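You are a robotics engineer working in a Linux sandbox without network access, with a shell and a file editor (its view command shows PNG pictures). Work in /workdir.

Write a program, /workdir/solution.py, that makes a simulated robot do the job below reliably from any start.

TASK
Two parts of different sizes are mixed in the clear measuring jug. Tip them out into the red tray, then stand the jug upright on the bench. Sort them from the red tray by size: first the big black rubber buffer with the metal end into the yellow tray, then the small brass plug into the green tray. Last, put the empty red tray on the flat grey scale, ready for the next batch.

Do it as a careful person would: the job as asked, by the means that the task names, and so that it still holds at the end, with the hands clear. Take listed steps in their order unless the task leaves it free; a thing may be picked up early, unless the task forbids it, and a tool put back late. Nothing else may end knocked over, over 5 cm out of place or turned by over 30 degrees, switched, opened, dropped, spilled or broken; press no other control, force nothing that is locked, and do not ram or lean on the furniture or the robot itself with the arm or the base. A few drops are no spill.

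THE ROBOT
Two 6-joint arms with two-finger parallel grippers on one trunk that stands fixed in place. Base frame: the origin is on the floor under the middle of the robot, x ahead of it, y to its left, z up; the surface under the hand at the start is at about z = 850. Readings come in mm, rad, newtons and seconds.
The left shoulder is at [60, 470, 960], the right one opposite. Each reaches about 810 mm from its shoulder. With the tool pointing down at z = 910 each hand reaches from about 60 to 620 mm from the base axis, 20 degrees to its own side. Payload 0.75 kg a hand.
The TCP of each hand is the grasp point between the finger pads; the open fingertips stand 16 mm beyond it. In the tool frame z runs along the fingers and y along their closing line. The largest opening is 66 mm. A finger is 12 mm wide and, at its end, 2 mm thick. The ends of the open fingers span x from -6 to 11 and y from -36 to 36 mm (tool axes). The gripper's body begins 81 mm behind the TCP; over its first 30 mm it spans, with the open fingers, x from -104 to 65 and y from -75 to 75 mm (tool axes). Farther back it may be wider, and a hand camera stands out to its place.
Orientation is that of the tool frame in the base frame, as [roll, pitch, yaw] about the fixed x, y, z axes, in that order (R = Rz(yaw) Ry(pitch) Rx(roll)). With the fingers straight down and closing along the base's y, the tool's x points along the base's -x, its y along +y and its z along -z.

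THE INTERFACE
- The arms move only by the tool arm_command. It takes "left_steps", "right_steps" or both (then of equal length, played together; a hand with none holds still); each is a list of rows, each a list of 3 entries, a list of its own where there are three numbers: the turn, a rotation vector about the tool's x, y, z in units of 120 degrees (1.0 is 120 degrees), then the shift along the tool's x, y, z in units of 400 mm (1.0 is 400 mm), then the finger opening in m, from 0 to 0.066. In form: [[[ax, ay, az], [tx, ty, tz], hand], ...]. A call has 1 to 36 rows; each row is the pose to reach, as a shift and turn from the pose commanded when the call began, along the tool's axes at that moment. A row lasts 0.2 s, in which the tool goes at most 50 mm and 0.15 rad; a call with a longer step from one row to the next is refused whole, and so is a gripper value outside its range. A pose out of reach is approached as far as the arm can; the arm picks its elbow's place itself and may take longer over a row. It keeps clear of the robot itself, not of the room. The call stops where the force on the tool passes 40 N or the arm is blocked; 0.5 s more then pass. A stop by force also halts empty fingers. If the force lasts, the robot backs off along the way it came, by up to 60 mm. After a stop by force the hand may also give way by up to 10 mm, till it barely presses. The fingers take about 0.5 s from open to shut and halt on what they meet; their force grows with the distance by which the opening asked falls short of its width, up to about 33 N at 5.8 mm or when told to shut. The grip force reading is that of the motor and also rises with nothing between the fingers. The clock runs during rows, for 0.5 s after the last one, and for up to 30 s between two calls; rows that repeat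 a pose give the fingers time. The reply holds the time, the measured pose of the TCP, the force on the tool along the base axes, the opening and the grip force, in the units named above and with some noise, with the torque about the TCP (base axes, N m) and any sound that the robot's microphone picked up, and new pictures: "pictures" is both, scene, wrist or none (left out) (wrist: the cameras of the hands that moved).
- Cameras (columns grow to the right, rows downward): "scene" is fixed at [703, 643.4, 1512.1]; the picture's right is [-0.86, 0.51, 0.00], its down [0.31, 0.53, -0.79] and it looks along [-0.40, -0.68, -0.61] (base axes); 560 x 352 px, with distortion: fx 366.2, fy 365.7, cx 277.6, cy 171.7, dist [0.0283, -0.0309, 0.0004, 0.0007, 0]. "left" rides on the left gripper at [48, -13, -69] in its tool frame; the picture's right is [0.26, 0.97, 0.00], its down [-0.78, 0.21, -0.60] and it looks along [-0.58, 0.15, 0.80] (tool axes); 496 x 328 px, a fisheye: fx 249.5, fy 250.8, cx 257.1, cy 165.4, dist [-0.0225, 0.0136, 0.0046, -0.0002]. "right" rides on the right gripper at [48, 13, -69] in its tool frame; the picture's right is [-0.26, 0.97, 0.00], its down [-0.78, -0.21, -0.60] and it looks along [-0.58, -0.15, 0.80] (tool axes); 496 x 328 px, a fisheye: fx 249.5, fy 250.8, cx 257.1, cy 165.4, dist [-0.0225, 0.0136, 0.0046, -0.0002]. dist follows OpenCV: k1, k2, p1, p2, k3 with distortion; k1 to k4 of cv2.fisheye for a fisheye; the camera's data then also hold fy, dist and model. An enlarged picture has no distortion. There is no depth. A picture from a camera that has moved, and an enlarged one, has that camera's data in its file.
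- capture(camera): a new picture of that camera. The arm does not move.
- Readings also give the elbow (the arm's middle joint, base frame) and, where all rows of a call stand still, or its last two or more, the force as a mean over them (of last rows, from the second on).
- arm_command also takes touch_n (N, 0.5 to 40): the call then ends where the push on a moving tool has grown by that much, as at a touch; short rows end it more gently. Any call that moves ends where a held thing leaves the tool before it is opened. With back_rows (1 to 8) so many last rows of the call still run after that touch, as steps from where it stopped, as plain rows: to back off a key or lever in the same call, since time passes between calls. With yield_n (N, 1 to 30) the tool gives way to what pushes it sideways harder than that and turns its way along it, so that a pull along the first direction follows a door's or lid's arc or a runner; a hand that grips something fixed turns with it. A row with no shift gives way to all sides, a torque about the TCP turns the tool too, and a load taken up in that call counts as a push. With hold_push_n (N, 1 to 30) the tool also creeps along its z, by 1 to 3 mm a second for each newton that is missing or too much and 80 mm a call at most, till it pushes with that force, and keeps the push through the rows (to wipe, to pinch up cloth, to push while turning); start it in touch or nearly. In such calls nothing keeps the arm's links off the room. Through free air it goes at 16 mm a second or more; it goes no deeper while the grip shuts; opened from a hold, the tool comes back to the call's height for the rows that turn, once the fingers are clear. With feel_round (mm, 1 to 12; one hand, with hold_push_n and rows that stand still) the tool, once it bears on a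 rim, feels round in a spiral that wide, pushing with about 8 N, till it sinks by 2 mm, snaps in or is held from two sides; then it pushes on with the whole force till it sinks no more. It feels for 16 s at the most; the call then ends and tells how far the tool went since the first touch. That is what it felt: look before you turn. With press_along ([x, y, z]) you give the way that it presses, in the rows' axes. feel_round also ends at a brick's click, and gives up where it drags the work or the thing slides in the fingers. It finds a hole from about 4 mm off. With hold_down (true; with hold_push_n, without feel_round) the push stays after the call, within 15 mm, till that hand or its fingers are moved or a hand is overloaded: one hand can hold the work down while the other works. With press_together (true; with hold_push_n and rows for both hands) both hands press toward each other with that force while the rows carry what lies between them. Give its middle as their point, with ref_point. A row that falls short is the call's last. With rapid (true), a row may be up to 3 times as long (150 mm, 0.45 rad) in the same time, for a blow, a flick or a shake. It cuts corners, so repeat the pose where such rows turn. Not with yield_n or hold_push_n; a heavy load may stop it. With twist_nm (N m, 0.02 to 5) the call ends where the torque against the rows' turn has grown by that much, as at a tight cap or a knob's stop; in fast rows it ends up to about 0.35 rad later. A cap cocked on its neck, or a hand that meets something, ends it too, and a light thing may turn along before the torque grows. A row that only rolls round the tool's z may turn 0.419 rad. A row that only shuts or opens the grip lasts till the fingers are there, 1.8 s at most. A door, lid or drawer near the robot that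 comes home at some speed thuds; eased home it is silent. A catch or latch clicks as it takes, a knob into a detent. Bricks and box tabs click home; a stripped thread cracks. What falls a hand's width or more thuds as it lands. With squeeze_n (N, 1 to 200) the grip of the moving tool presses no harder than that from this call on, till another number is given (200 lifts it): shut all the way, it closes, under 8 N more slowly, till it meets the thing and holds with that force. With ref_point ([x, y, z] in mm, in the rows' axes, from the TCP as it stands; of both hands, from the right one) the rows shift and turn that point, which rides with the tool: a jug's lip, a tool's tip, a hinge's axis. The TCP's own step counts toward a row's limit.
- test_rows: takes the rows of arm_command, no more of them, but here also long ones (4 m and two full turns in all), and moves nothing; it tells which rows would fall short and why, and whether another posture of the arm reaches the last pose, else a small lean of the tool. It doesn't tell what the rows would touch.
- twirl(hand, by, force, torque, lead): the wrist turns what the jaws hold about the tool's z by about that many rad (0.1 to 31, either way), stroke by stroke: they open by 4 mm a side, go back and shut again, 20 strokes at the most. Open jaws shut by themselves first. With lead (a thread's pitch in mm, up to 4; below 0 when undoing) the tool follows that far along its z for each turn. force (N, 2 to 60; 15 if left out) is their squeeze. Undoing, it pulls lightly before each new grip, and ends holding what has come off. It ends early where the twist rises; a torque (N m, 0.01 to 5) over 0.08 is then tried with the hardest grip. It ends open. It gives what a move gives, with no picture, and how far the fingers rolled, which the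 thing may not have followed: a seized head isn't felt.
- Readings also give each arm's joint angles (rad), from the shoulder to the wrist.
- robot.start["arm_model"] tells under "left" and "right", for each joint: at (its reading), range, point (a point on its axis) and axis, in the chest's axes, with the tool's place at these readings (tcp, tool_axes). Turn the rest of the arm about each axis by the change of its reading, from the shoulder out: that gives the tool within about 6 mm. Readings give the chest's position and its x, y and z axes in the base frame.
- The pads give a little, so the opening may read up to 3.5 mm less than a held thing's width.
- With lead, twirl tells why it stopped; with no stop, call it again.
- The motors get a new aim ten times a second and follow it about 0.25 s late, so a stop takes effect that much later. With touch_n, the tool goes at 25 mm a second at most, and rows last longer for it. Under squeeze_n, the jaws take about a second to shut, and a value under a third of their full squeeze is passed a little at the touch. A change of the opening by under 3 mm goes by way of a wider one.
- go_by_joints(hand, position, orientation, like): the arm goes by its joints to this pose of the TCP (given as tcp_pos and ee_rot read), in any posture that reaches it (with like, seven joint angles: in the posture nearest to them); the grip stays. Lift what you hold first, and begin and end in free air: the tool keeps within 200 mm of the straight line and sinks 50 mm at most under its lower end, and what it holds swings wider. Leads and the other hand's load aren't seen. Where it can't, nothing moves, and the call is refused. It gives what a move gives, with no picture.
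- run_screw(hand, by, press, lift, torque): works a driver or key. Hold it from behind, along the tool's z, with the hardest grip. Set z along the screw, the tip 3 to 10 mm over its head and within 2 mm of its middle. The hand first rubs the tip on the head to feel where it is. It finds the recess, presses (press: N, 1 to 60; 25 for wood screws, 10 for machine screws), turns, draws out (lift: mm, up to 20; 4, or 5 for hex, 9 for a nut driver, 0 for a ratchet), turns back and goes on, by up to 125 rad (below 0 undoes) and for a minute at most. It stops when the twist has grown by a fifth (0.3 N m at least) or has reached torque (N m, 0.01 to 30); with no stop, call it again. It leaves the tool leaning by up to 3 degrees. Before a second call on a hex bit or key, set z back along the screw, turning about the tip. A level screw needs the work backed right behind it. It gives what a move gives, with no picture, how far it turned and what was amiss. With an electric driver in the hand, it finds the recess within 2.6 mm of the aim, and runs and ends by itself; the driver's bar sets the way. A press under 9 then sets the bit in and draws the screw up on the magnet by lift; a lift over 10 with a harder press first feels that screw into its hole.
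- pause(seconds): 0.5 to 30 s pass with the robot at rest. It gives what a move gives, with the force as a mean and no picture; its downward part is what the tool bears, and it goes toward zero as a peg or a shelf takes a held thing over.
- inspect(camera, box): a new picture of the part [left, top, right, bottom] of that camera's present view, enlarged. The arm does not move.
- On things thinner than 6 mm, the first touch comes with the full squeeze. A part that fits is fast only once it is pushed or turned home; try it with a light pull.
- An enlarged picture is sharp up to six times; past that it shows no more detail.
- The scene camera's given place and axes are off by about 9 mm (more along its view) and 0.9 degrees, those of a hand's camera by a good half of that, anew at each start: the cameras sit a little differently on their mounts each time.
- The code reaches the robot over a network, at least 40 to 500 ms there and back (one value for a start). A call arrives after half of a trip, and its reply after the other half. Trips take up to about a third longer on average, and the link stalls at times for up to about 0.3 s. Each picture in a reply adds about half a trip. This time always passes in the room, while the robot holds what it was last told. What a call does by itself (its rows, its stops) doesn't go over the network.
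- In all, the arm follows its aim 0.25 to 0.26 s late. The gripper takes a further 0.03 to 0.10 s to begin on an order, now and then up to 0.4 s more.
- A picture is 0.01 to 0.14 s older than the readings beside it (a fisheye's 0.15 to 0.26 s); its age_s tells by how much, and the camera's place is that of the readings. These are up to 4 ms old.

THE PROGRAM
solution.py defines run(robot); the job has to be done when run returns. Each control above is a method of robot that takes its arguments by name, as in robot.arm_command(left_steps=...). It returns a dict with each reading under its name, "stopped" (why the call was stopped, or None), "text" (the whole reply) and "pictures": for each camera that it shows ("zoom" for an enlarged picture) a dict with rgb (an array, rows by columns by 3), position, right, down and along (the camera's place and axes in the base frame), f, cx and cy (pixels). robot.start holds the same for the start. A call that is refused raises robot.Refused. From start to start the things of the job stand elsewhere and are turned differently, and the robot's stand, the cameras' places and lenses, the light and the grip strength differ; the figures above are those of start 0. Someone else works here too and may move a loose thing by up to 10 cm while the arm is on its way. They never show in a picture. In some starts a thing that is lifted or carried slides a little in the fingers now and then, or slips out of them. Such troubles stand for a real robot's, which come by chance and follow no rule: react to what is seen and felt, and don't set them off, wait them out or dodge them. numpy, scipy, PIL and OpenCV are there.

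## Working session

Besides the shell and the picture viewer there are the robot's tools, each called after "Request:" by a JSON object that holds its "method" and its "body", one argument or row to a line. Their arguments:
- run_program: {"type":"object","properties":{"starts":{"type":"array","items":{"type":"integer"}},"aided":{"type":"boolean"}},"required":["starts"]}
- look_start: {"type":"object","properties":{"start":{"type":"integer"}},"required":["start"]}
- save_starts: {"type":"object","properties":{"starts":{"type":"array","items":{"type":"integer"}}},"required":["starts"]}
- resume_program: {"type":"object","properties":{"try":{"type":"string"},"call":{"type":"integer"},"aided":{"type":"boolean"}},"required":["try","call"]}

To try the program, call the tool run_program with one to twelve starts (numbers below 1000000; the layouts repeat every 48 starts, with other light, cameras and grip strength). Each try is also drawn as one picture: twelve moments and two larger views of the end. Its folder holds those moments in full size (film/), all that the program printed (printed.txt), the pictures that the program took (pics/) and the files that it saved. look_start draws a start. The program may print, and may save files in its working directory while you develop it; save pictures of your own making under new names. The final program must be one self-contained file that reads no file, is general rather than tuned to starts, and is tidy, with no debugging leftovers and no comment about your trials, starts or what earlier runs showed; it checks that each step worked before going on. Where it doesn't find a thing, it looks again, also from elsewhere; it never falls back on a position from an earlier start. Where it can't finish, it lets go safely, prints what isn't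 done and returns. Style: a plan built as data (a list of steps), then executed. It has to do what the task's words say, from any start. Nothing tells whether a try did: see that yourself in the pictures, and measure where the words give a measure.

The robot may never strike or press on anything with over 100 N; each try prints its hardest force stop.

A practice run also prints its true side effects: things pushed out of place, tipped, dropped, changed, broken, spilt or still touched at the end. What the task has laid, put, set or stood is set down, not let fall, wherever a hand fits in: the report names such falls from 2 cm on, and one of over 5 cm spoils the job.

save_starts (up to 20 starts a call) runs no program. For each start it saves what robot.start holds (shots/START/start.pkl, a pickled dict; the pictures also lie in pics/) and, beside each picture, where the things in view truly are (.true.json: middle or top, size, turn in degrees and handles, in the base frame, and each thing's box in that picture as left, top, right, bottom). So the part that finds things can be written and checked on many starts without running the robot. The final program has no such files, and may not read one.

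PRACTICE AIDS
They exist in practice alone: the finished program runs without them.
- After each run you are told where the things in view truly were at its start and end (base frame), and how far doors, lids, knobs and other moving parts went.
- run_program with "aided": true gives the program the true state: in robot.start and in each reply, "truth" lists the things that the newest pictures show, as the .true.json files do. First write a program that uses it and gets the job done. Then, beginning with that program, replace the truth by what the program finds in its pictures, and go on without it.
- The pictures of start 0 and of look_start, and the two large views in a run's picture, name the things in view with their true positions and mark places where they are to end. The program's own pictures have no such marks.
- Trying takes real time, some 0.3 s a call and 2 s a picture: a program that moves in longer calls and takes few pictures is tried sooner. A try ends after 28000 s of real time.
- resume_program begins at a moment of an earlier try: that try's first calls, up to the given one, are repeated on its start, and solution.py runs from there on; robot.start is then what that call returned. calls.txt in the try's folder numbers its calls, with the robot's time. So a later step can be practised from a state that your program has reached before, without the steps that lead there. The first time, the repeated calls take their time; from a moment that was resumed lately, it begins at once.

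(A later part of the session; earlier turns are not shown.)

Request:
{"method": "run_program", "body": {
  "starts": [4038],
  "aided": true
}}

```text
start 4038: the program ran to its end; ended at 453 s after 172 calls; force stops 0; side effects: none; picture: runs/025_start4038/film.png
truly, at the start (base frame, mm): measuring jug middle [286.0, 135.0, 922.0], turned -90.0 degrees; parts tray middle [312.0, -106.0, 867.0], turned -15.0 degrees; packing top top [600.0, -5.0, 850.0], turned -90.0 degrees; rubber buffer middle [286.0, 130.0, 879.0], turned -90.0 degrees; parts tray middle [451.0, 94.0, 867.0], turned -4.0 degrees; brass plug middle [286.0, 170.0, 869.0], turned -90.0 degrees; parts tray middle [575.0, -132.0, 867.0], turned -22.0 degrees; flat scale pan top [344.0, -300.0, 868.0], turned -90.0 degrees; flat scale middle [326.0, -300.0, 859.0], turned -90.0 degrees; flat scale tare button middle [240.0, -355.0, 869.0], slid to -0.0 (shut 0.0, open 2.0)
truly, at the end (base frame, mm): measuring jug middle [303.0, 286.0, 922.0], turned -95.0 degrees; parts tray middle [345.0, -298.0, 885.0], turned -89.0 degrees; packing top top [600.0, -5.0, 850.0], turned -90.0 degrees; rubber buffer middle [410.0, 110.0, 874.0], turned -73.0 degrees; parts tray middle [451.0, 94.0, 867.0], turned -4.0 degrees; brass plug middle [580.0, -130.0, 867.0], turned 51.0 degrees; parts tray middle [575.0, -132.0, 867.0], turned -22.0 degrees; flat scale pan top [344.0, -300.0, 868.0], turned -90.0 degrees; sponge middle [256.0, 500.0, 866.0]; flat scale tare button middle [240.0, -355.0, 869.0], slid to -0.0 (shut 0.0, open 2.0); spray bottle middle [510.0, 530.0, 985.0], turned -70.0 degrees; emergency stop button middle [490.0, -575.0, 920.0], slid to 0.0 (shut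 0.0, open 8.0); flat scale middle [326.0, -300.0, 859.0], turned -90.0 degrees; reset button middle [490.0, -643.0, 901.0], slid to -0.0 (shut 0.0, open 4.0); main switch middle [560.0, -575.0, 908.0], turned to 90.0 degrees (shut 0.0, open 90.0); microfibre cloth middle [515.0, 394.0, 862.0]
truly, parts that move: flat scale tare button slides from 0 (shut) to 2 (open) mm: -0 at the start, -0 to -0 on the way, -0 at the end; emergency stop button slides from 0 (shut) to 8 (open) mm: 0 at the start, 0 to 0 on the way, 0 at the end; reset button slides from 0 (shut) to 4 (open) mm: -0 at the start, -0 to -0 on the way, -0 at the end; main switch turns from 0 (shut) to 90 (open) degrees: 90 at the start, 90 to 90 on the way, 90 at the end; stop button slides from 0 (shut) to 4 (open) mm: -0 at the start, -0 to -0 on the way, -0 at the end; roller direction switch turns from 0 (shut) to 90 (open) degrees: 90 at the start, 90 to 90 on the way, 90 at the end; mode switch turns from 0 (shut) to 90 (open) degrees: 0 at the start, 0 to 0 on the way, 0 at the end; spray bottle trigger turns from 0 (shut) to 20 (open) degrees: -0 at the start, -0 to -0 on the way, -0 at the end
Could not tip the parts into the red tray and stand the jug upright: the jug is no longer where it was.
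Could not put the buffer into the yellow tray: it slipped from the right hand.
Could not put the plug into the green tray: it slipped from the right hand.
Done.
```

```bash
cd /workdir && cat src/[a-y]_*.py | diff - final_023.py && echo "final_023 == src" && cmp final_023.py runs/024_start4038/solution.py && echo "final_023 == run 024" ; cat > solution.py <<'E'
from PIL import Image
def run(robot):
    print(robot.start['stopped']); print(robot.start['text'][:1500])
    for c in ('scene','left'):
        r=robot.capture(camera=c)
    r=robot.inspect(camera='scene',box=[230,70,410,250])
    for t in r.get('truth',[]): print(t)
E
```

```text
final_023 == src
final_023 == run 024
```

Request:
{"method": "resume_program", "body": {
  "try": "024_start4038",
  "call": 26,
  "aided": true
}}

```text
start 4038: the program ran to its end; ended at 52 s after 3 calls; force stops 1, the hardest at 40 N; side effects: jug tipped; jug is still touched; buffer does not stay where it was left; plug does not stay where it was left; jug does not stay where it was left; picture: runs/026_start4038/film.png
truly, at the start (base frame, mm): measuring jug middle [286.0, 135.0, 922.0], turned -90.0 degrees; parts tray middle [312.0, -106.0, 867.0], turned -15.0 degrees; packing top top [600.0, -5.0, 850.0], turned -90.0 degrees; rubber buffer middle [286.0, 130.0, 879.0], turned -90.0 degrees; parts tray middle [451.0, 94.0, 867.0], turned -4.0 degrees; brass plug middle [286.0, 170.0, 869.0], turned -90.0 degrees; parts tray middle [575.0, -132.0, 867.0], turned -22.0 degrees; flat scale pan top [344.0, -300.0, 868.0], turned -90.0 degrees; flat scale middle [326.0, -300.0, 859.0], turned -90.0 degrees; flat scale tare button middle [240.0, -355.0, 869.0], slid to -0.0 (shut 0.0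, open 2.0)
truly, at the end (base frame, mm): measuring jug middle [332.0, -201.0, 975.0], turned -145.0 degrees; parts tray middle [312.0, -106.0, 867.0], turned -15.0 degrees; packing top top [600.0, -5.0, 850.0], turned -90.0 degrees; rubber buffer middle [306.0, -220.0, 930.0], turned 169.0 degrees; parts tray middle [451.0, 94.0, 867.0], turned -4.0 degrees; brass plug middle [332.0, -230.0, 910.0], turned -172.0 degrees; parts tray middle [575.0, -132.0, 867.0], turned -22.0 degrees; flat scale pan top [344.0, -300.0, 868.0], turned -90.0 degrees; flat scale middle [326.0, -300.0, 859.0], turned -90.0 degrees; flat scale tare button middle [240.0, -355.0, 869.0], slid to -0.0 (shut 0.0, open 2.0); emergency stop button middle [490.0, -575.0, 920.0], slid to 0.0 (shut 0.0, open 8.0); reset button middle [490.0, -643.0, 901.0], slid to -0.0 (shut 0.0, open 4.0); main switch middle [560.0, -575.0, 908.0], turned to 90.0 degrees (shut 0.0, open 90.0); stop button middle [490.0, -711.0, 901.0], slid to -0.0 (shut 0.0, open 4.0); roller direction switch middle [560.0, -643.0, 907.0], turned to 90.0 degrees (shut 0.0, open 90.0); mode switch middle [560.0, -711.0, 907.0], turned to 0.0 degrees (shut 0.0, open 90.0)
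truly, parts that move: flat scale tare button slides from 0 (shut) to 2 (open) mm: -0 at the start, -0 to -0 on the way, -0 at the end; emergency stop button slides from 0 (shut) to 8 (open) mm: 0 at the start, 0 to 0 on the way, 0 at the end; reset button slides from 0 (shut) to 4 (open) mm: -0 at the start, -0 to -0 on the way, -0 at the end; main switch turns from 0 (shut) to 90 (open) degrees: 90 at the start, 90 to 90 on the way, 90 at the end; stop button slides from 0 (shut) to 4 (open) mm: -0 at the start, -0 to -0 on the way, -0 at the end; roller direction switch turns from 0 (shut) to 90 (open) degrees: 90 at the start, 90 to 90 on the way, 90 at the end; mode switch turns from 0 (shut) to 90 (open) degrees: 0 at the start, 0 to 0 on the way, 0 at the end
0, 'tilt': 65, 'foot_top_z': [853.0, 1097.0], 'handles': [[301.0, -218.0, 1048.0]]}
{'name': 'parts tray', 'centre': [312.0, -106.0, 867.0], 'size': [170.0, 120.0, 35.0], 'yaw': -15.0, 'tilt': 0, 'foot_top_z': [850.0, 885.0]}
{'name': 'packing top', 'top': [600.0, -5.0, 850.0], 'size': [1200.0, 780.0], 'yaw': -90.0}
{'name': 'rubber buffer', 'centre': [306.0, -220.0, 930.0], 'size': [40.0, 40.0, 50.0], 'yaw': 169.0, 'tilt': 72, 'foot_top_z': [899.0, 962.0]}
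{'name': 'parts tray', 'centre': [451.0, 94.0, 867.0], 'size': [170.0, 120.0, 35.0], 'yaw': -4.0, 'tilt': 0, 'foot_top_z': [850.0, 885.0]}
{'name': 'brass plug', 'centre': [332.0, -230.0, 910.0], 'size': [31.0, 27.0, 30.0], 'yaw': -172.0, 'tilt': 70, 'foot_top_z': [885.0, 934.0]}
{'name': 'parts tray', 'centre': [575.0, -132.0, 867.0], 'size': [170.0, 120.0, 35.0], 'yaw': -22.0, 'tilt': 0, 'foot_top_z': [850.0, 885.0]}
{'name': 'flat scale pan', 'top': [344.0, -300.0, 868.0], 'size': [146.0, 140.0], 'yaw': -90.0}
{'name': 'flat scale', 'centre': [326.0, -300.0, 859.0], 'size': [170.0, 220.0, 18.0], 'yaw': -90.0, 'tilt': 0, 'foot_top_z': [850.0, 868.0]}
{'name': 'flat scale tare button', 'centre': [240.0, -355.0, 869.0], 'handles': [[240.0, -355.0, 871.0]], 'moves': 'slides', 'axis': [0.0, 0.0, -1.0], 'now': -0.0, 'shut_open': [0.0, 2.0]}
{'name': 'emergency stop button', 'centre': [490.0, -575.0, 920.0], 'handles': [[490.0, -575.0, 927.0]], 'moves': 'slides', 'axis': [0.0, 0.0, -1.0], 'now': 0.0, 'shut_open': [0.0, 8.0]}
{'name': 'reset button', 'centre': [490.0, -643.0, 901.0], 'handles': [[490.0, -643.0, 906.0]], 'moves': 'slides', 'axis': [0.0, 0.0, -1.0], 'now': -0.0, 'shut_open': [0.0, 4.0]}
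{'name': 'main switch', 'centre': [560.0, -575.0, 908.0], 'handles': [[560.0, -575.0, 913.0]], 'moves': 'turns', 'axis': [0.0, 0.0, -1.0], 'pivot': [560.0, -575.0, 895.0], 'now': 90.0, 'shut_open': [0.0, 90.0]}
{'name': 'stop button', 'centre': [490.0, -711.0, 901.0], 'handles': [[490.0, -711.0, 906.0]], 'moves': 'slides', 'axis': [0.0, 0.0, -1.0], 'now': -0.0, 'shut_open': [0.0, 4.0]}
{'name': 'roller direction switch', 'centre': [560.0, -643.0, 907.0], 'handles': [[560.0, -643.0, 913.0]], 'moves': 'turns', 'axis': [0.0, 0.0, -1.0], 'pivot': [560.0, -643.0, 895.0], 'now': 90.0, 'shut_open': [0.0, 90.0]}
{'name': 'mode switch', 'centre': [560.0, -711.0, 907.0], 'handles': [[560.0, -711.0, 913.0]], 'moves': 'turns', 'axis': [0.0, 0.0, -1.0], 'pivot': [560.0, -711.0, 895.0], 'now': 0.0, 'shut_open': [0.0, 90.0]}
```

```bash
cd /workdir && head -c 2600 runs/026_start4038/printed.txt; ls runs/026_start4038/pics; cat src/a_geom.py | sed -n 1,232p
```

```text
stopped in row 3 (left hand): the force on the tool passed its limit at 40 N (the readings are from after the stop); the commanded pose is now the measured one
clock: 51.9
left_tcp_pos: [297.6, -230.3, 1056.7]
left_ee_rot: [1.52, -0.506, 0.731]
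left_ft_force: [-0.8, -2.8, -0.9]
left_wrist_torque: [-0.19, 0.06, 0.4]
left_finger_gap: 6.7
left_grip_force: 31.3
left_joint angles: [1.377, 0.859, 0.0, 0.925, -2.007, 0.571, -0.028]
left_elbow: [111.8, 208.3, 1112.3]
right_tcp_pos: [281.7, -474.5, 1148.0]
right_ee_rot: [-3.129, 0.124, -3.034]
right_ft_force: [0.8, 0.9, 3.5]
right_wrist_torque: [0.02, 0.37, -0.02]
right_finger_gap: 66.0
right_grip_force: 0.1
right_joint angles: [-0.024, -0.489, 0.0, 1.744, 0.003, 1.765, -0.131]
right_elbow: [-24.9, -467.1, 1256.0]
left joints allow a turn about the tool's z of: [2.967, -2.967]
chest position: [0.2, 0.1, 959.9]
chest axes: [[1.0, 0.0, -0.0001], [0.0, 1.0, 0.0], [0.0001, 0.0, 1.0]]
stops so far: 1, the hardest at 40 N
stopped in row 3 (left hand): the force on the tool passed its limit at 40 N (the readings are from after the stop); the commanded pose is now the measured one
{'name': 'measuring jug', 'centre': [332.0, -201.0, 975.0], 'size': [173.0, 120.0, 145.0], 'yaw': -145.0, 'tilt': 65, 'foot_top_z': [853.0, 1097.0], 'handles': [[301.0, -218.0, 1048.0]]}
{'name': 'parts tray', 'centre': [312.0, -106.0, 867.0], 'size': [170.0, 120.0, 35.0], 'yaw': -15.0, 'tilt': 0, 'foot_top_z': [850.0, 885.0]}
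{'name': 'packing top', 'top': [600.0, -5.0, 850.0], 'size': [1200.0, 780.0], 'yaw': -90.0}
{'name': 'rubber buffer', 'centre': [306.0, -220.0, 930.0], 'size': [40.0, 40.0, 50.0], 'yaw': 169.0, 'tilt': 72, 'foot_top_z': [899.0, 962.0]}
{'name': 'parts tray', 'centre': [451.0, 94.0, 867.0], 'size': [170.0, 120.0, 35.0], 'yaw': -4.0, 'tilt': 0, 'foot_top_z': [850.0, 885.0]}
{'name': 'brass plug', 'centre': [332.0, -230.0, 910.0], 'size': [31.0, 27.0, 30.0], 'yaw': -172.0, 'tilt': 70, 'foot_top_z': [885.0, 934.0]}
{'name': 'parts tray', 'centre': [575.0, -132.0, 867.0], 'size': [170.0, 120.0, 35.0], 'yaw': -22.0, 'tilt': 0, 'foot_top_z': [850.0, 885.0]}
{'name': 'flat scale pan', 'top': [344.0, -300.0, 868.0], 'size': [146.0, 140.0], 'yaw': -90.0}
{'name': 'flat scale', 'centre': [326.0, -300.0, 859.0], 'size': [170.0, 220.0, 18.0], 'yaw': -90.0, 'tilt': 0, 'foot_top_z': [850.0, 868.0]}
{'name': 'flat scale tare button', 'centre': [240.0, -355.0, 869.0], 'handles': [[240.0, -355.0, 871.0]], 'moves': 'slides', 'axis': [0.0, 0.0, -1.0], 'now': -0.0, 'shut_open': [0.0, 2.0]}
{'name': 'emergency stop button', 'centre': [490.0, -034_scene.json
034_scene.png
035_left.json
035_left.png
036_zoom.json
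036_zoom.png
"""Tip two parts out of a jug, sort them into trays and put the emptied tray on the scale.

The trays and the fingers, whose shapes are known, serve as calibration targets: every
picture refines the arms' joint offsets, the cameras' mounts and the trays' places together.
Lengths are in mm, angles in rad, poses are 4 x 4 matrices in the base frame.
"""
import itertools
from collections import namedtuple
from functools import cached_property

import cv2
import numpy as np
from scipy.ndimage import binary_fill_holes, map_coordinates
from scipy.spatial import ConvexHull
from scipy.spatial.transform import Rotation

BENCH = 850.0
STAND, NEAR = 200.0, 400.0   # the x where the robot's own stand ends, and where the air kept free for it ends
UP = np.array([0.0, 0.0, 1.0])
inv, norm, rad = np.linalg.inv, np.linalg.norm, np.radians


class Trouble(Exception):
    """A step did not work out."""


# ---------------------------------------------------------------- geometry

def turn(vector):
    return cv2.Rodrigues(np.array(vector, float))[0]


def turn_y(angle):
    c, s = np.cos(angle), np.sin(angle)
    return np.array([[c, 0, s], [0, 1, 0], [-s, 0, c]])


def turn_z(angle):
    c, s = np.cos(angle), np.sin(angle)
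    return np.array([[c, -s, 0], [s, c, 0], [0, 0, 1]])


def turn_vector(rotation):
    return Rotation.from_matrix(rotation).as_rotvec()


def frame(rotation=np.eye(3), position=(0, 0, 0)):
    pose = np.eye(4)
    pose[:3, :3], pose[:3, 3] = rotation, position
    return pose


def nudge(six):
    """The pose of a small shift and rotation vector."""
    return frame(turn(six[3:6]), six[:3])


def shifted(pose, by):
    return frame(position=by) @ pose


def standing(place, height=BENCH):
    """The pose of an upright thing at (x, y, yaw)."""
    return frame(turn_z(place[2]), (place[0], place[1], height))


def place_of(pose):
    return np.array([pose[0, 3], pose[1, 3], np.arctan2(pose[1, 0], pose[0, 0])])


def carry(pose, points):
    return np.asarray(points, float) @ pose[:3, :3].T + pose[:3, 3]


def unit(vectors):
    return vectors / (norm(vectors, axis=-1, keepdims=True) + 1e-12)


def wrap(angle, period=2 * np.pi):
    return (angle + period / 2) % period - period / 2


def ring(radius, z, count=24):
    angles = np.arange(count) * 2 * np.pi / count
    return np.c_[radius * np.cos(angles), radius * np.sin(angles), np.full(count, float(z))]


def leaning(heading, lean, roll=0.0):
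    """Tool axes that lean from straight down towards a heading, rolled about the fingers."""
    return turn_z(heading) @ turn_y(np.pi - lean) @ turn_z(roll)


def between(start, end, step, swing=0.1):
    """Evenly spaced poses on the straight way from start to end, without the start."""
    spin, shift = turn_vector(start[:3, :3].T @ end[:3, :3]), end[:3, 3] - start[:3, 3]
    count = int(np.ceil(max(norm(shift) / step, norm(spin) / swing, 1e-6)))
    return [frame(start[:3, :3] @ turn(spin * k / count), start[:3, 3] + shift * k / count)
            for k in range(1, count + 1)]


def beyond(*excesses):
    """The signed distance from a solid, given how far points lie beyond each of its square-set faces."""
    excess = np.stack(np.broadcast_arrays(*excesses))
    return norm(excess.clip(0), axis=0) + excess.max(0).clip(max=0)


def jacobian(function, at, steps):
    value = function(at)
    return value, np.stack([(function(at + step) - value) / norm(step) for step in np.diag(steps)], axis=1)


def climb(score, at, steps, halvings=3):
    """Go uphill by ever smaller steps along each axis. Returns the score and the place reached."""
    at, best = np.array(at, float), score(np.array(at, float))
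    moves = [sign * step for step in np.diag(steps) if step.any() for sign in (1, -1)]
    for size in 0.5 ** np.arange(halvings + 1):
        for _ in range(12):
            before = best
            for move in moves:
                value = score(at + size * move)
                if value > best:
                    at, best = at + size * move, value
            if best == before:
                break
    return best, at


# ---------------------------------------------------------------- the arms' kinematics

SIDE = {"left": 1, "right": -1}
OTHER = {"left": "right", "right": "left"}
UPPER_ARM, FOREARM, HAND = np.array([60.0, 0, 300.0]), 300.0, 200.0
JOINT_LOW = np.array([-3.054, -1.815, 0.035, -3.054, -1.833, -3.054])
JOINT_HIGH = np.array([3.054, 1.222, 3.107, 3.054, 2.199, 3.054])


def shoulder(hand):
    return np.array([60.0, 470.0 * SIDE[hand], 960.0])


def skeleton(hand, q):
    """The tool's pose and the places of the elbow and the wrist at joint angles q."""
    sense = -SIDE[hand]
    upper = turn_z(sense * q[0]) @ turn_y(q[1])
    fore = upper @ turn_y(q[2])
    axes = fore @ turn_z(sense * q[3]) @ turn_y(q[4]) @ turn_z(sense * q[5])
    elbow = shoulder(hand) + upper @ UPPER_ARM
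    wrist = elbow + FOREARM * fore[:, 2]
    return frame(axes, wrist + HAND * axes[:, 2]), elbow, wrist


def forward(hand, q):
    return skeleton(hand, q)[0]


def inverse(hand, pose):
    """Joint angles (elbow up, wrist bent forward) for a tool pose; None where out of reach."""
    sense, upper = -SIDE[hand], norm(UPPER_ARM)
    wrist = pose[:3, 3] - HAND * pose[:3, 2] - shoulder(hand)
    cosine = (wrist @ wrist - upper ** 2 - FOREARM ** 2) / (2 * upper * FOREARM)
    if abs(cosine) > 1:
        return None
    bend, crank = np.arccos(cosine), np.arctan2(UPPER_ARM[0], UPPER_ARM[2])
    waist = np.arctan2(wrist[1], wrist[0])
    pitch = (np.arctan2(norm(wrist[:2]), wrist[2]) - crank
             - np.arctan2(FOREARM * np.sin(bend), upper + FOREARM * cosine))
    rest = (turn_z(waist) @ turn_y(pitch + bend + crank)).T @ pose[:3, :3]
    q = np.array([sense * waist, pitch, bend + crank, sense * np.arctan2(rest[1, 2], rest[0, 2]),
                  np.arccos(np.clip(rest[2, 2], -1, 1)), sense * np.arctan2(rest[2, 1], -rest[2, 0])])
    return q if np.all((q >= JOINT_LOW) & (q <= JOINT_HIGH)) else None


def ease(hand, pose):
    """How far (rad) a pose is from joint stops, a stretched elbow and a straight wrist."""
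    q = inverse(hand, pose)
    if q is None:
        return -1.0
    return min((q - JOINT_LOW).min(), (JOINT_HIGH - q).min(), (q[2] - 0.5) / 2, q[4] - 0.25)


def read_pose(reading, hand):
    return frame(Rotation.from_euler("xyz", reading[hand + "_ee_rot"]).as_matrix(), reading[hand + "_tcp_pos"])


def read_joints(reading, hand):
    return np.array(reading[hand + "_joint angles"])[[0, 1, 3, 4, 5, 6]]


# ---------------------------------------------------------------- the hand's shape

OPEN, FINGER_TIP = 66.0, 15.5
PAD = np.array([3.0, 0.0, 0.0])
HAND_BODY = np.array([*itertools.product(np.linspace(-104, 65, 6), np.linspace(-75, 75, 5), (-81, -130)),
                      *itertools.product((30, 68), (-33, 33), (-62,))])


def arm_points(hand, q):
    """Points on the forearm, the gripper's body and its camera."""
    tool, elbow, wrist = skeleton(hand, q)
    spine = np.vstack([np.linspace(elbow, wrist, 6), carry(tool, (0, 0, -160))])
    return np.vstack([carry(tool, HAND_BODY), *(spine + 45 * way for way in (*ring(1, 0, 6), -UP))])


def finger_section(back, gap):
    """Least x, greatest x, inner y, outer y and z of a finger, so far back from its tip."""
    return -1.5 - 0.33 * back, 8.3 + 0.21 * back, gap / 2, gap / 2 + 1.2 + 0.39 * back, FINGER_TIP - back


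def finger_corners(gap, side, backs):
    return np.array([(x, side * y, z) for x0, x1, y0, y1, z in (finger_section(b, gap) for b in backs)
                     for x in (x0, x1) for y in (y0, y1)])


def fingers(gap):
    return np.vstack([finger_corners(gap, side, (0, 20, 40, 60)) for side in (1, -1)])


def finger_outline(gap):
    """Points, directions and outward normals of the open fingers' outline in their camera."""
    rows = []
    for side in (1, -1):
        for back in np.linspace(3, 22, 8):
            _, x, _, y, z = finger_section(back, gap)
            rows.append([(x, side * y, z), (0.21, side * 0.39, -1), (1, 0, 0)])
        for x in np.linspace(0.5, 6.3, 6):
            rows.append([(x, side * gap / 2, FINGER_TIP), (1, 0, 0), (0, 0, 1)])
        for back in np.linspace(3, 35, 8):
            x, _, y, _, z = finger_section(back, gap)
            rows.append([(x, side * (y + 0.08 * back), z), (-0.33, side * 0.08, -1), (-1, 0, 0)])
    return np.array(rows, float).transpose(1, 0, 2)
```

```bash
cd /workdir && cat > solution.py <<'E'
def run(robot):
    print(robot.start['text'][:520])
    r=robot.inspect(camera='scene',box=[230,70,410,250])
    for t in r.get('truth',[])[:2]: print(t)
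E
```

```text
(no output)
```

Request:
{"method": "resume_program", "body": {
  "try": "024_start4038",
  "call": 28,
  "aided": true
}}

```text
start 4038: the program ran to its end; ended at 55 s after 1 calls; force stops 3, the hardest at 40 N; side effects: jug tipped; jug is still touched; plug does not stay where it was left; picture: runs/027_start4038/film.png
truly, at the start (base frame, mm): measuring jug middle [286.0, 135.0, 922.0], turned -90.0 degrees; parts tray middle [312.0, -106.0, 867.0], turned -15.0 degrees; packing top top [600.0, -5.0, 850.0], turned -90.0 degrees; rubber buffer middle [286.0, 130.0, 879.0], turned -90.0 degrees; parts tray middle [451.0, 94.0, 867.0], turned -4.0 degrees; brass plug middle [286.0, 170.0, 869.0], turned -90.0 degrees; parts tray middle [575.0, -132.0, 867.0], turned -22.0 degrees; flat scale pan top [344.0, -300.0, 868.0], turned -90.0 degrees; flat scale middle [326.0, -300.0, 859.0], turned -90.0 degrees; flat scale tare button middle [240.0, -355.0, 869.0], slid to -0.0 (shut 0.0, open 2.0)
truly, at the end (base frame, mm): measuring jug middle [327.0, -174.0, 958.0], turned -130.0 degrees; parts tray middle [312.0, -89.0, 867.0], turned -13.0 degrees; packing top top [600.0, -5.0, 850.0], turned -90.0 degrees; rubber buffer middle [299.0, -188.0, 913.0], turned 173.0 degrees; parts tray middle [451.0, 94.0, 867.0], turned -4.0 degrees; brass plug middle [325.0, -195.0, 890.0], turned -160.0 degrees; parts tray middle [575.0, -132.0, 867.0], turned -22.0 degrees; flat scale pan top [344.0, -300.0, 868.0], turned -90.0 degrees; flat scale middle [326.0, -300.0, 859.0], turned -90.0 degrees; flat scale tare button middle [240.0, -355.0, 869.0], slid to -0.0 (shut 0.0, open 2.0); emergency stop button middle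 [490.0, -575.0, 920.0], slid to 0.0 (shut 0.0, open 8.0); reset button middle [490.0, -643.0, 901.0], slid to -0.0 (shut 0.0, open 4.0); main switch middle [560.0, -575.0, 908.0], turned to 90.0 degrees (shut 0.0, open 90.0); stop button middle [490.0, -711.0, 901.0], slid to -0.0 (shut 0.0, open 4.0); roller direction switch middle [560.0, -643.0, 907.0], turned to 90.0 degrees (shut 0.0, open 90.0); mode switch middle [560.0, -711.0, 907.0], turned to 0.0 degrees (shut 0.0, open 90.0)
truly, parts that move: flat scale tare button slides from 0 (shut) to 2 (open) mm: -0 at the start, -0 to -0 on the way, -0 at the end; emergency stop button slides from 0 (shut) to 8 (open) mm: 0 at the start, 0 to 0 on the way, 0 at the end; reset button slides from 0 (shut) to 4 (open) mm: -0 at the start, -0 to -0 on the way, -0 at the end; main switch turns from 0 (shut) to 90 (open) degrees: 90 at the start, 90 to 90 on the way, 90 at the end; stop button slides from 0 (shut) to 4 (open) mm: -0 at the start, -0 to -0 on the way, -0 at the end; roller direction switch turns from 0 (shut) to 90 (open) degrees: 90 at the start, 90 to 90 on the way, 90 at the end; mode switch turns from 0 (shut) to 90 (open) degrees: 0 at the start, 0 to 0 on the way, 0 at the end
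clock: 55.1
left_tcp_pos: [301.2, -212.5, 1038.8]
left_ee_rot: [1.67, -0.548, 0.71]
left_ft_force: [-6.0, 22.7, -1.6]
left_wrist_torque: [-0.18, 0.05, 0.46]
left_finger_gap: 6.6
left_grip_force: 31.3
left_joint angles: [1.381, 0.801, 0.0, 1.005, -1.78, 0.586, -0.248]
left_elbow: [108.8, 217.3, 1127.3]
right_tcp_pos: [281.8, -474.5, 1147.9]
right_ee_rot: [-3.129, 0.124, -3.034]
right_ft_force: [0.6, 1.0, 2.9]
right_wrist_torque: [0.02, 0.29, -0.02]
right_finger_gap: 66.0
right_grip_force: 0.1
right_joint angles: [-0
{'name': 'measuring jug', 'centre': [327.0, -174.0, 958.0], 'size': [173.0, 120.0, 145.0], 'yaw': -130.0, 'tilt': 59, 'foot_top_z': [838.0, 1079.0], 'handles': [[301.0, -201.0, 1030.0]]}
{'name': 'parts tray', 'centre': [312.0, -89.0, 867.0], 'size': [170.0, 120.0, 35.0], 'yaw': -13.0, 'tilt': 0, 'foot_top_z': [850.0, 885.0]}
```

Request:
{"method": "resume_program", "body": {
  "try": "024_start4038",
  "call": 29,
  "aided": true
}}

```text
start 4038: the program ran to its end; ended at 63 s after 1 calls; force stops 3, the hardest at 40 N; side effects: jug is still touched; picture: runs/028_start4038/film.png
truly, at the start (base frame, mm): measuring jug middle [286.0, 135.0, 922.0], turned -90.0 degrees; parts tray middle [312.0, -106.0, 867.0], turned -15.0 degrees; packing top top [600.0, -5.0, 850.0], turned -90.0 degrees; rubber buffer middle [286.0, 130.0, 879.0], turned -90.0 degrees; parts tray middle [451.0, 94.0, 867.0], turned -4.0 degrees; brass plug middle [286.0, 170.0, 869.0], turned -90.0 degrees; parts tray middle [575.0, -132.0, 867.0], turned -22.0 degrees; flat scale pan top [344.0, -300.0, 868.0], turned -90.0 degrees; flat scale middle [326.0, -300.0, 859.0], turned -90.0 degrees; flat scale tare button middle [240.0, -355.0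, 869.0], slid to -0.0 (shut 0.0, open 2.0)
truly, at the end (base frame, mm): measuring jug middle [289.0, 233.0, 1030.0], turned -89.0 degrees; parts tray middle [312.0, -89.0, 867.0], turned -13.0 degrees; packing top top [600.0, -5.0, 850.0], turned -90.0 degrees; rubber buffer middle [260.0, 245.0, 985.0], turned -146.0 degrees; parts tray middle [451.0, 94.0, 867.0], turned -4.0 degrees; brass plug middle [280.0, 270.0, 969.0], turned -107.0 degrees; parts tray middle [575.0, -132.0, 867.0], turned -22.0 degrees; flat scale pan top [344.0, -300.0, 868.0], turned -90.0 degrees; flat scale tare button middle [240.0, -355.0, 869.0], slid to -0.0 (shut 0.0, open 2.0); emergency stop button middle [490.0, -575.0, 920.0], slid to 0.0 (shut 0.0, open 8.0); flat scale middle [326.0, -300.0, 859.0], turned -90.0 degrees; reset button middle [490.0, -643.0, 901.0], slid to -0.0 (shut 0.0, open 4.0); main switch middle [560.0, -575.0, 908.0], turned to 90.0 degrees (shut 0.0, open 90.0); stop button middle [490.0, -711.0, 901.0], slid to -0.0 (shut 0.0, open 4.0); roller direction switch middle [560.0, -643.0, 907.0], turned to 90.0 degrees (shut 0.0, open 90.0); mode switch middle [560.0, -711.0, 907.0], turned to 0.0 degrees (shut 0.0, open 90.0)
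truly, parts that move: flat scale tare button slides from 0 (shut) to 2 (open) mm: -0 at the start, -0 to -0 on the way, -0 at the end; emergency stop button slides from 0 (shut) to 8 (open) mm: 0 at the start, 0 to 0 on the way, 0 at the end; reset button slides from 0 (shut) to 4 (open) mm: -0 at the start, -0 to -0 on the way, -0 at the end; main switch turns from 0 (shut) to 90 (open) degrees: 90 at the start, 90 to 90 on the way, 90 at the end; stop button slides from 0 (shut) to 4 (open) mm: -0 at the start, -0 to -0 on the way, -0 at the end; roller direction switch turns from 0 (shut) to 90 (open) degrees: 90 at the start, 90 to 90 on the way, 90 at the end; mode switch turns from 0 (shut) to 90 (open) degrees: 0 at the start, 0 to 0 on the way, 0 at the end
clock: 62.8
left_tcp_pos: [304.5, 149.7, 1059.8]
left_ee_rot: [2.754, -1.051, 0.414]
left_ft_force: [3.3, -14.4, -4.3]
left_wrist_torque: [-0.56, -0.09, -0.47]
left_finger_gap: 6.6
left_grip_force: 31.3
left_joint angles: [1.361, -0.051, 0.0, 2.002, -1.185, 1.199, -1.11]
left_elbow: [69.8, 426.3, 1264.3]
right_tcp_pos: [281.9, -474.6, 1147.9]
right_ee_rot: [-3.129, 0.124, -3.034]
right_ft_force: [0.3, 0.8, 1.9]
right_wrist_torque: [0.01, 0.17, -0.02]
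right_finger_gap: 66.0
right_grip_force: 0.1
right_joint angles: 
{'name': 'measuring jug', 'centre': [289.0, 233.0, 1030.0], 'size': [173.0, 120.0, 145.0], 'yaw': -89.0, 'tilt': 10, 'foot_top_z': [941.0, 1119.0], 'handles': [[291.0, 155.0, 1051.0]]}
{'name': 'parts tray', 'centre': [312.0, -89.0, 867.0], 'size': [170.0, 120.0, 35.0], 'yaw': -13.0, 'tilt': 0, 'foot_top_z': [850.0, 885.0]}
```

Request:
{"method": "resume_program", "body": {
  "try": "024_start4038",
  "call": 30,
  "aided": true
}}

```text
start 4038: the program ran to its end; ended at 66 s after 1 calls; force stops 3, the hardest at 40 N; side effects: jug is still touched; picture: runs/029_start4038/film.png
truly, at the start (base frame, mm): measuring jug middle [286.0, 135.0, 922.0], turned -90.0 degrees; parts tray middle [312.0, -106.0, 867.0], turned -15.0 degrees; packing top top [600.0, -5.0, 850.0], turned -90.0 degrees; rubber buffer middle [286.0, 130.0, 879.0], turned -90.0 degrees; parts tray middle [451.0, 94.0, 867.0], turned -4.0 degrees; brass plug middle [286.0, 170.0, 869.0], turned -90.0 degrees; parts tray middle [575.0, -132.0, 867.0], turned -22.0 degrees; flat scale pan top [344.0, -300.0, 868.0], turned -90.0 degrees; flat scale middle [326.0, -300.0, 859.0], turned -90.0 degrees; flat scale tare button middle [240.0, -355.0, 869.0], slid to -0.0 (shut 0.0, open 2.0)
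truly, at the end (base frame, mm): measuring jug middle [185.0, 327.0, 1291.0], turned -72.0 degrees; parts tray middle [312.0, -89.0, 867.0], turned -13.0 degrees; packing top top [600.0, -5.0, 850.0], turned -90.0 degrees; rubber buffer middle [161.0, 340.0, 1250.0], turned -155.0 degrees; parts tray middle [451.0, 94.0, 867.0], turned -4.0 degrees; brass plug middle [179.0, 370.0, 1252.0], turned -90.0 degrees; parts tray middle [575.0, -132.0, 867.0], turned -22.0 degrees; flat scale pan top [344.0, -300.0, 868.0], turned -90.0 degrees; flat scale tare button middle [240.0, -355.0, 869.0], slid to -0.0 (shut 0.0, open 2.0); emergency stop button middle [490.0, -575.0, 920.0], slid to 0.0 (shut 0.0, open 8.0); flat scale middle [326.0, -300.0, 859.0], turned -90.0 degrees; reset button middle [490.0, -643.0, 901.0], slid to -0.0 (shut 0.0, open 4.0); main switch middle [560.0, -575.0, 908.0], turned to 90.0 degrees (shut 0.0, open 90.0); stop button middle [490.0, -711.0, 901.0], slid to -0.0 (shut 0.0, open 4.0); roller direction switch middle [560.0, -643.0, 907.0], turned to 90.0 degrees (shut 0.0, open 90.0); mode switch middle [560.0, -711.0, 907.0], turned to 0.0 degrees (shut 0.0, open 90.0)
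truly, parts that move: flat scale tare button slides from 0 (shut) to 2 (open) mm: -0 at the start, -0 to -0 on the way, -0 at the end; emergency stop button slides from 0 (shut) to 8 (open) mm: 0 at the start, 0 to 0 on the way, 0 at the end; reset button slides from 0 (shut) to 4 (open) mm: -0 at the start, -0 to -0 on the way, -0 at the end; main switch turns from 0 (shut) to 90 (open) degrees: 90 at the start, 90 to 90 on the way, 90 at the end; stop button slides from 0 (shut) to 4 (open) mm: -0 at the start, -0 to -0 on the way, -0 at the end; roller direction switch turns from 0 (shut) to 90 (open) degrees: 90 at the start, 90 to 90 on the way, 90 at the end; mode switch turns from 0 (shut) to 90 (open) degrees: 0 at the start, 0 to 0 on the way, 0 at the end
clock: 66.1
left_tcp_pos: [216.5, 259.9, 1269.9]
left_ee_rot: [-2.257, -1.068, -0.377]
left_ft_force: [1.8, -1.0, -10.9]
left_wrist_torque: [-0.49, -0.12, -0.46]
left_finger_gap: 6.6
left_grip_force: 31.3
left_joint angles: [1.581, -0.129, 0.0, 1.48, -1.346, 2.189, -2.028]
left_elbow: [60.8, 448.3, 1266.3]
left hand out of reach, approached as far as the arm can: row 13 (row 13: joint 5 at its end (1 is at the shoulder); short by 15.0 mm and 0.035 rad)
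right_tcp_pos: [281.9, -474.7, 1147.9]
right_ee_rot: [-3.129, 0
{'name': 'measuring jug', 'centre': [185.0, 327.0, 1291.0], 'size': [173.0, 120.0, 145.0], 'yaw': -72.0, 'tilt': 26, 'foot_top_z': [1184.0, 1397.0], 'handles': [[208.0, 255.0, 1263.0]]}
{'name': 'parts tray', 'centre': [312.0, -89.0, 867.0], 'size': [170.0, 120.0, 35.0], 'yaw': -13.0, 'tilt': 0, 'foot_top_z': [850.0, 885.0]}
```

Request:
{"method": "resume_program", "body": {
  "try": "024_start4038",
  "call": 31,
  "aided": true
}}

```text
start 4038: the program ran to its end; ended at 68 s after 1 calls; force stops 3, the hardest at 40 N; side effects: jug is still touched; picture: runs/030_start4038/film.png
truly, at the start (base frame, mm): measuring jug middle [286.0, 135.0, 922.0], turned -90.0 degrees; parts tray middle [312.0, -106.0, 867.0], turned -15.0 degrees; packing top top [600.0, -5.0, 850.0], turned -90.0 degrees; rubber buffer middle [286.0, 130.0, 879.0], turned -90.0 degrees; parts tray middle [451.0, 94.0, 867.0], turned -4.0 degrees; brass plug middle [286.0, 170.0, 869.0], turned -90.0 degrees; parts tray middle [575.0, -132.0, 867.0], turned -22.0 degrees; flat scale pan top [344.0, -300.0, 868.0], turned -90.0 degrees; flat scale middle [326.0, -300.0, 859.0], turned -90.0 degrees; flat scale tare button middle [240.0, -355.0, 869.0], slid to -0.0 (shut 0.0, open 2.0)
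truly, at the end (base frame, mm): measuring jug middle [196.0, 276.0, 1357.0], turned -71.0 degrees; parts tray middle [313.0, -88.0, 867.0], turned -14.0 degrees; packing top top [600.0, -5.0, 850.0], turned -90.0 degrees; rubber buffer middle [184.0, 285.0, 1312.0], turned -179.0 degrees; parts tray middle [451.0, 94.0, 867.0], turned -4.0 degrees; brass plug middle [217.0, 295.0, 1306.0], turned -132.0 degrees; parts tray middle [575.0, -132.0, 867.0], turned -22.0 degrees; flat scale pan top [344.0, -300.0, 868.0], turned -90.0 degrees; flat scale tare button middle [240.0, -355.0, 869.0], slid to -0.0 (shut 0.0, open 2.0); emergency stop button middle [490.0, -575.0, 920.0], slid to 0.0 (shut 0.0, open 8.0); flat scale middle [326.0, -300.0, 859.0], turned -90.0 degrees; reset button middle [490.0, -643.0, 901.0], slid to -0.0 (shut 0.0, open 4.0); main switch middle [560.0, -575.0, 908.0], turned to 90.0 degrees (shut 0.0, open 90.0); stop button middle [490.0, -711.0, 901.0], slid to -0.0 (shut 0.0, open 4.0); roller direction switch middle [560.0, -643.0, 907.0], turned to 90.0 degrees (shut 0.0, open 90.0); mode switch middle [560.0, -711.0, 907.0], turned to 0.0 degrees (shut 0.0, open 90.0)
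truly, parts that move: flat scale tare button slides from 0 (shut) to 2 (open) mm: -0 at the start, -0 to -0 on the way, -0 at the end; emergency stop button slides from 0 (shut) to 8 (open) mm: 0 at the start, 0 to 0 on the way, 0 at the end; reset button slides from 0 (shut) to 4 (open) mm: -0 at the start, -0 to -0 on the way, -0 at the end; main switch turns from 0 (shut) to 90 (open) degrees: 90 at the start, 90 to 90 on the way, 90 at the end; stop button slides from 0 (shut) to 4 (open) mm: -0 at the start, -0 to -0 on the way, -0 at the end; roller direction switch turns from 0 (shut) to 90 (open) degrees: 90 at the start, 90 to 90 on the way, 90 at the end; mode switch turns from 0 (shut) to 90 (open) degrees: 0 at the start, 0 to 0 on the way, 0 at the end
clock: 68.1
left_tcp_pos: [224.1, 211.4, 1332.7]
left_ee_rot: [-2.171, -1.094, -0.445]
left_ft_force: [1.4, 15.6, -17.1]
left_wrist_torque: [-0.34, -0.16, -0.49]
left_finger_gap: 6.6
left_grip_force: 31.3
left_joint angles: [1.564, 0.124, 0.0, 0.986, -1.574, 2.194, -2.36]
left_elbow: [61.8, 373.3, 1251.3]
left hand out of reach, approached as far as the arm can: row 7 (row 7: joint 5 at its end (1 is at the shoulder); short by 11.0 mm and 0.035 rad)
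right_tcp_pos: [281.9, -474.9, 1147.9]
right_ee_rot: [-3.128, 0.12
{'name': 'measuring jug', 'centre': [196.0, 276.0, 1356.0], 'size': [173.0, 120.0, 145.0], 'yaw': -71.0, 'tilt': 27, 'foot_top_z': [1246.0, 1466.0], 'handles': [[220.0, 205.0, 1328.0]]}
{'name': 'parts tray', 'centre': [313.0, -88.0, 867.0], 'size': [170.0, 120.0, 35.0], 'yaw': -14.0, 'tilt': 0, 'foot_top_z': [850.0, 885.0]}
```

```bash
cd /workdir && cp final_023.py solution.py && ls runs/*/log.pkl | wc -l && grep -l STOPPED runs/*/notes.txt | while read f; do echo $f $(grep -c "STOPPED" $f); done; cat dev/feas4.py; cat dev/lays.py; sed -n 200,423p src/j_job.py
```

```text
108
runs/008_start4/notes.txt 1
runs/008_start42/notes.txt 1
runs/009_start6/notes.txt 2
runs/012_start10/notes.txt 1
runs/012_start6/notes.txt 1
runs/012_start8/notes.txt 1
runs/014_start23/notes.txt 1
runs/018_start2014/notes.txt 1
runs/018_start2079/notes.txt 2
runs/019_start2131/notes.txt 4
runs/021_start2353/notes.txt 1
runs/025_start4038/notes.txt 2
from lib import *
SH=np.vstack([ring(47.5,0),ring(60,145),[[73,0,145]]])
def at(d,psi,phi,th):
    Rm=turn_z(psi)@turn_y(th)@turn_z(phi); lip=Rm@turn_z(-phi)@[60,0,145]
    low=(SH@Rm.T)[:,2].min()
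    return frame(Rm,np.array([d['red'][0]-lip[0]-25*np.cos(psi),d['red'][1]-lip[1]-25*np.sin(psi),893-low]))
def path(d,psi,phi,G,top=140):
    P=[at(d,psi,phi,th)@G for th in rad(np.arange(80,top+1,10))]
    A=standing(d['jug'],895)@G
    return [A]+between(A,P[0],40,0.2)+P[1:]
def ok(P):
    if min(ease('left',T) for T in P)<0.08: return False
    Q=np.array([inverse('left',T) for T in P]); return abs(np.diff(Q,axis=0)).max()<0.7
for p in (22,30):
  G=frame(leaning(-np.pi/2,rad(90-p),np.pi),(-95,0,90))
  for phi in (-20,0,15,30):
    print(p,phi,[(psi,int(sum(ok(path(d,rad(psi),rad(phi),G)) for d in LAY))) for psi in range(15,151,15)])
from tfit import *
import json
def truth(i):
    th={}
    for c in ['scene','left','right']:
        for t in json.load(open(f'/workdir/shots/{i}/pics/000_{c}.true.json'))['things']:
            th[(t['name'],tuple(t.get('centre',t.get('top'))))]=t
    return list(th.values())
def layout(tr):
    d=true_trays(tr)
    for t in tr:
        if t['name']=='measuring jug': a=np.radians(t['yaw']+180); d['jug']=(t['centre'][0]+14*np.cos(a),t['centre'][1]+14*np.sin(a),a)
        if t['name']=='flat scale pan': d['pan']=(t['top'][0],t['top'][1],np.radians(t['yaw']))
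    return d
LAY=[layout(truth(i)) for i in range(48)]
        raise Trouble(f"the {name} is not to be seen")

    def measure_part(self, name, view):
        """The pose of a found part and of any part beside it, with the help of a view from another side."""
        middle, before = self.parts[name][:3, 3], self.trays
        wide = self.look_at(middle, 270, view.camera, unlike=unit(middle - view.pose[:3, 3]))
        if (tray := self.found_in[name]) is not None:
            change = self.trays[tray] @ inv(before[tray])
            middle, view.pose = carry(change, middle), change @ view.pose
        views, poses = [view, self.enlarge(wide, middle + ring(80, 0))], {}
        for part in PARTS:
            for place in spot_part(views, self.trays, part, middle, 25 if part == name else 75)[:1]:
                pose, quality = fit_part(views, self.trays, part, place)
                if quality > 0.48:
                    poses[part] = pose
        if name not in poses:
            raise Trouble(f"the {name} is no longer where it was")
        return poses.pop(name), poses

    def reach_for(self, name, pose, others, favoured):
        """Poise a hand over a part, a favoured one if it can. Returns the part's pose from there and the grasp."""
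        for _ in range(3):
            if (grasp := plan_grasp(self, name, pose, others, favoured)) is None:
                self.make_room(pose[:2, 3])
                break
            arm = self.use(grasp.hand)
            arm.travel(backed(grasp.pose, HOVER))
            view = self.enlarge(self.look(arm.hand), pose[:3, 3] + ring(50, 0))
            seen, quality = fit_part([view], self.trays, name, pose[:3, 3], pose)
            if quality < 0.5:
                raise Trouble(f"the {name} is no longer where it was")
            pose, others = seen, {other: shifted(at, seen[:3, 3] - pose[:3, 3]) for other, at in others.items()}
            if (grasp := plan_grasp(self, name, pose, others, near=arm)) is not None:
                return pose, grasp
        raise Trouble(f"the fingers cannot get at the {name}")

    def take_part(self, name, pose, grasp):
        """Lift a part with the hand that is poised over it."""
        arm = self.arms[grasp.hand]
        for tray in self.trays:
            if depth_in(self.trays[tray], pose[:2, 3]) > -30:
                self.survey.loosen(tray, 3)
        self.tried.append((name, grasp.pose))
        arm.line(backed(grasp.pose, HOVER), 10)
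        arm.close_in(grasp.pose, grasp.gap, max(grasp.width - 11, 3), grasp.width + 8)
        arm.take(name, pose, PART_POINTS[name])
        self.found_in[name] = None
        arm.line(shifted(arm.aim, 45 * UP), 8)
        return arm

    def leave_part(self, arm, tray, others):
        """Set the carried part down in a tray and look at it there. False if the hand cannot reach that."""
        name, held, gap = arm.load.name, arm.load.held, min(arm.opening + 16, OPEN)
        for _ in range(4):
            planned = self.trays[tray]
            goal = plan_release(self, arm, name, held, gap, planned, others)
            if goal is None:
                return False
            arm.travel(shifted(goal, 45 * UP))
            self.look(arm.hand)
            if tray not in self.survey.seen:
                self.look("scene")
            change = self.trays[tray] @ inv(planned)
            if norm(carry(change, goal[:3, 3]) - goal[:3, 3]) < 12:
                arm.put_down(change @ goal, gap)
                self.parts[name] = change @ goal @ held
                self.see_part(name, self.look(arm.hand), self.parts[name][:3, 3], 70)
                return True
        raise Trouble(f"the {tray} tray does not stay in one place")

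    def bring(self, name, tray):
        """Move a part into a tray; a hand that can take it but not reach there moves it to an open place first."""
        for _ in range(4):
            if self.found_in.get(name) == tray:
                return
            goal, held = self.trays[tray], frame(position=(3, 0, 8))
            able = [hand for hand in sorted(SIDE, key=lambda hand: norm(shoulder(hand) - goal[:3, 3]))
                    if plan_release(self, self.arms[hand], name, held, 50, goal, {}) is not None]
            view = self.find_part(name, able[0] if able else None)
            if self.found_in[name] != tray:
                pose, others = self.measure_part(name, view)
                arm = self.take_part(name, *self.reach_for(name, pose, others, able))
                if not any(self.leave_part(arm, target, others) for target in (tray, "red")):
                    raise Trouble(f"the {arm.hand} hand cannot reach the {tray} tray")
        if self.found_in.get(name) != tray:
            raise Trouble(f"the {name} has not arrived in the {tray} tray")

    # ---- the scale

    def see_scale(self, view, least):
        """Whether a view shows the scale where it is thought to be; small errors are put right."""
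        support, place = refit_scale(view, place_of(self.scale), 0)
        if support > least:
            self.scale = standing(place, SCALE_TOP)
        return support > least

    def find_scale(self):
        """Find the scale by its outline and its face; by its outline alone where a tray has fallen on the face."""
        for point in lookouts(LOOKOUTS[1] if self.scale is None else self.scale[:3, 3]):
            view = self.look_at(point, 400)
            view.blind([carry(pose, TRAY_CORNERS) for pose in self.trays.values()])
            if self.scale is not None:
                face = carry(self.scale, SCALE_FACE[0].mean(0))
                if any(depth_in(pose, face) > -35 for pose in self.trays.values()) and self.see_scale(view, 0.5):
                    return
            support, place = spot_scale(view, point, 230, self.scale)
            if support > 0.45:
                self.scale = standing(place, SCALE_TOP)
                view = self.enlarge(view, carry(self.scale, SCALE_LINES[0]))
                view.blind([carry(pose, TRAY_CORNERS) for pose in self.trays.values()])
                if self.see_scale(view, 0.55) and face_support(view, self.scale) > 0.42:
                    return
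        raise Trouble("the scale is not to be seen")

    def weighed(self, name):
        """Whether a tray was just seen on the middle of the scale, clear of its button."""
        pose = inv(self.scale) @ self.trays[name]
        return name in self.survey.seen and norm(pose[:3, 3]) < 15 and depth_in(pose, SCALE_BUTTON) < -16

    def take_tray(self, name):
        """Lift a tray by one wall. Returns the arm and the right angles by which the tray will stand on the scale."""
        self.find_tray(name)
        self.handled.add(name)
        if (move := plan_tray_move(self, name)) is None:
            self.make_room(self.trays[name][:2, 3])
            raise Trouble(f"no hand can bring the {name} tray to the scale")
        hand, grip, quarters = move
        arm, planned = self.use(hand), self.trays[name]
        arm.travel(backed(planned @ grip, HOVER))
        self.look(hand)
        if name not in self.survey.seen or norm((self.trays[name] @ grip - planned @ grip)[:3, 3]) > 15:
            raise Trouble(f"the {name} tray is no longer where it was")
        self.survey.loosen(name, 3)
        arm.close_in(self.trays[name] @ grip, WALL_GAP, 0.8, 6)
        arm.take(name, self.trays[name], tray_solid())
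        arm.line(shifted(arm.aim, 45 * UP), 8)
        return arm, quarters

    def put_on_scale(self, name):
        if name in self.handled:
            self.survey.put(name, self.trays[name])
        self.find_scale()
        if self.weighed(name):
            return
        arm, quarters = self.take_tray(name)
        arm.travel(shifted(on_scale(self.scale, quarters) @ inv(arm.load.held), 35 * UP))
        if not self.see_scale(self.look(arm.hand), 0.5):
            raise Trouble("the scale is no longer where it was")
        goal = on_scale(self.scale, quarters)
        arm.put_down(goal @ inv(arm.load.held), WALL_GAP + 4)
        self.survey.put(name, goal)
        view = self.look_at(goal[:3, 3], 300, arm.hand)
        view.blind([carry(self.trays[name], TRAY_CORNERS)])
        if not (self.see_scale(view, 0.35) and face_support(view, self.scale) > 0.42 and self.weighed(name)):
            raise Trouble(f"the {name} tray is not seen on the middle of the scale")

    # ---- getting clear

    def let_go(self, lost=False):
        """Put back what is still held, note where what was lost should be, and draw the hands up."""
        for name, arm in self.carried.items():
            if not lost:
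                try:
                    if name == "jug":
                        self.set_jug_down(arm)
                    else:
                        arm.put_down(arm.load.home, min(arm.opening + 12, OPEN))
                    continue
                except Slipped:
                    pass
            pose, arm.load = arm.pose @ arm.load.held, None
            if name == "jug":
                self.jug = standing(place_of(pose))
            elif name in PARTS:
                self.parts[name] = pose
            else:
                self.survey.put(name, standing(place_of(pose), (BENCH + SCALE_TOP) / 2))
        for arm in self.arms.values():
            if arm.gap < OPEN or self.headroom(carry(arm.pose, fingers(OPEN))) < 0:
                arm.grip(max(arm.gap, min(arm.opening + 10, OPEN)), 2)
                arm.withdraw()
                arm.line(arm.within_reach(shifted(arm.aim, 60 * UP)))

    def stand_clear(self):
        for arm in self.arms.values():
            arm.park()


Step = namedtuple("Step", "words action arguments")
PLAN = [Step("find the trays", Job.get_bearings, ()),
        Step("tip the parts into the red tray and stand the jug upright", Job.empty_jug, ("red",)),
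        Step("have the buffer in the red tray", Job.bring, ("buffer", "red")),
        Step("have the plug in the red tray", Job.bring, ("plug", "red")),
        Step("put the buffer into the yellow tray", Job.bring, ("buffer", "yellow")),
        Step("put the plug into the green tray", Job.bring, ("plug", "green")),
        Step("put the red tray on the scale", Job.put_on_scale, ("red",)),
        Step("take the hands clear", Job.stand_clear, ())]
TRIES = 7


def attempt(job, action, *arguments):
    """Do something; returns what went wrong, be it only a picture that could not be worked out, or None."""
    try:
        action(job, *arguments)
    except (Trouble, job.robot.Refused, ValueError, LookupError, cv2.error) as trouble:
        return trouble
    return None


def run(robot):
    job = Job(robot)
    for number, step in enumerate(PLAN):
        for _ in range(TRIES):
            if (trouble := attempt(job, step.action, *step.arguments)) is None:
                break
            print(f"Could not {step.words}: {trouble}.")
            if attempt(job, Job.let_go, isinstance(trouble, Slipped)):
                attempt(job, Job.let_go)
        else:
            if not job.carried:
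                attempt(job, Job.stand_clear)
            print("Not done:", "; ".join(left.words for left in PLAN[number:]) + ".")
            return
    print("Done.")
```

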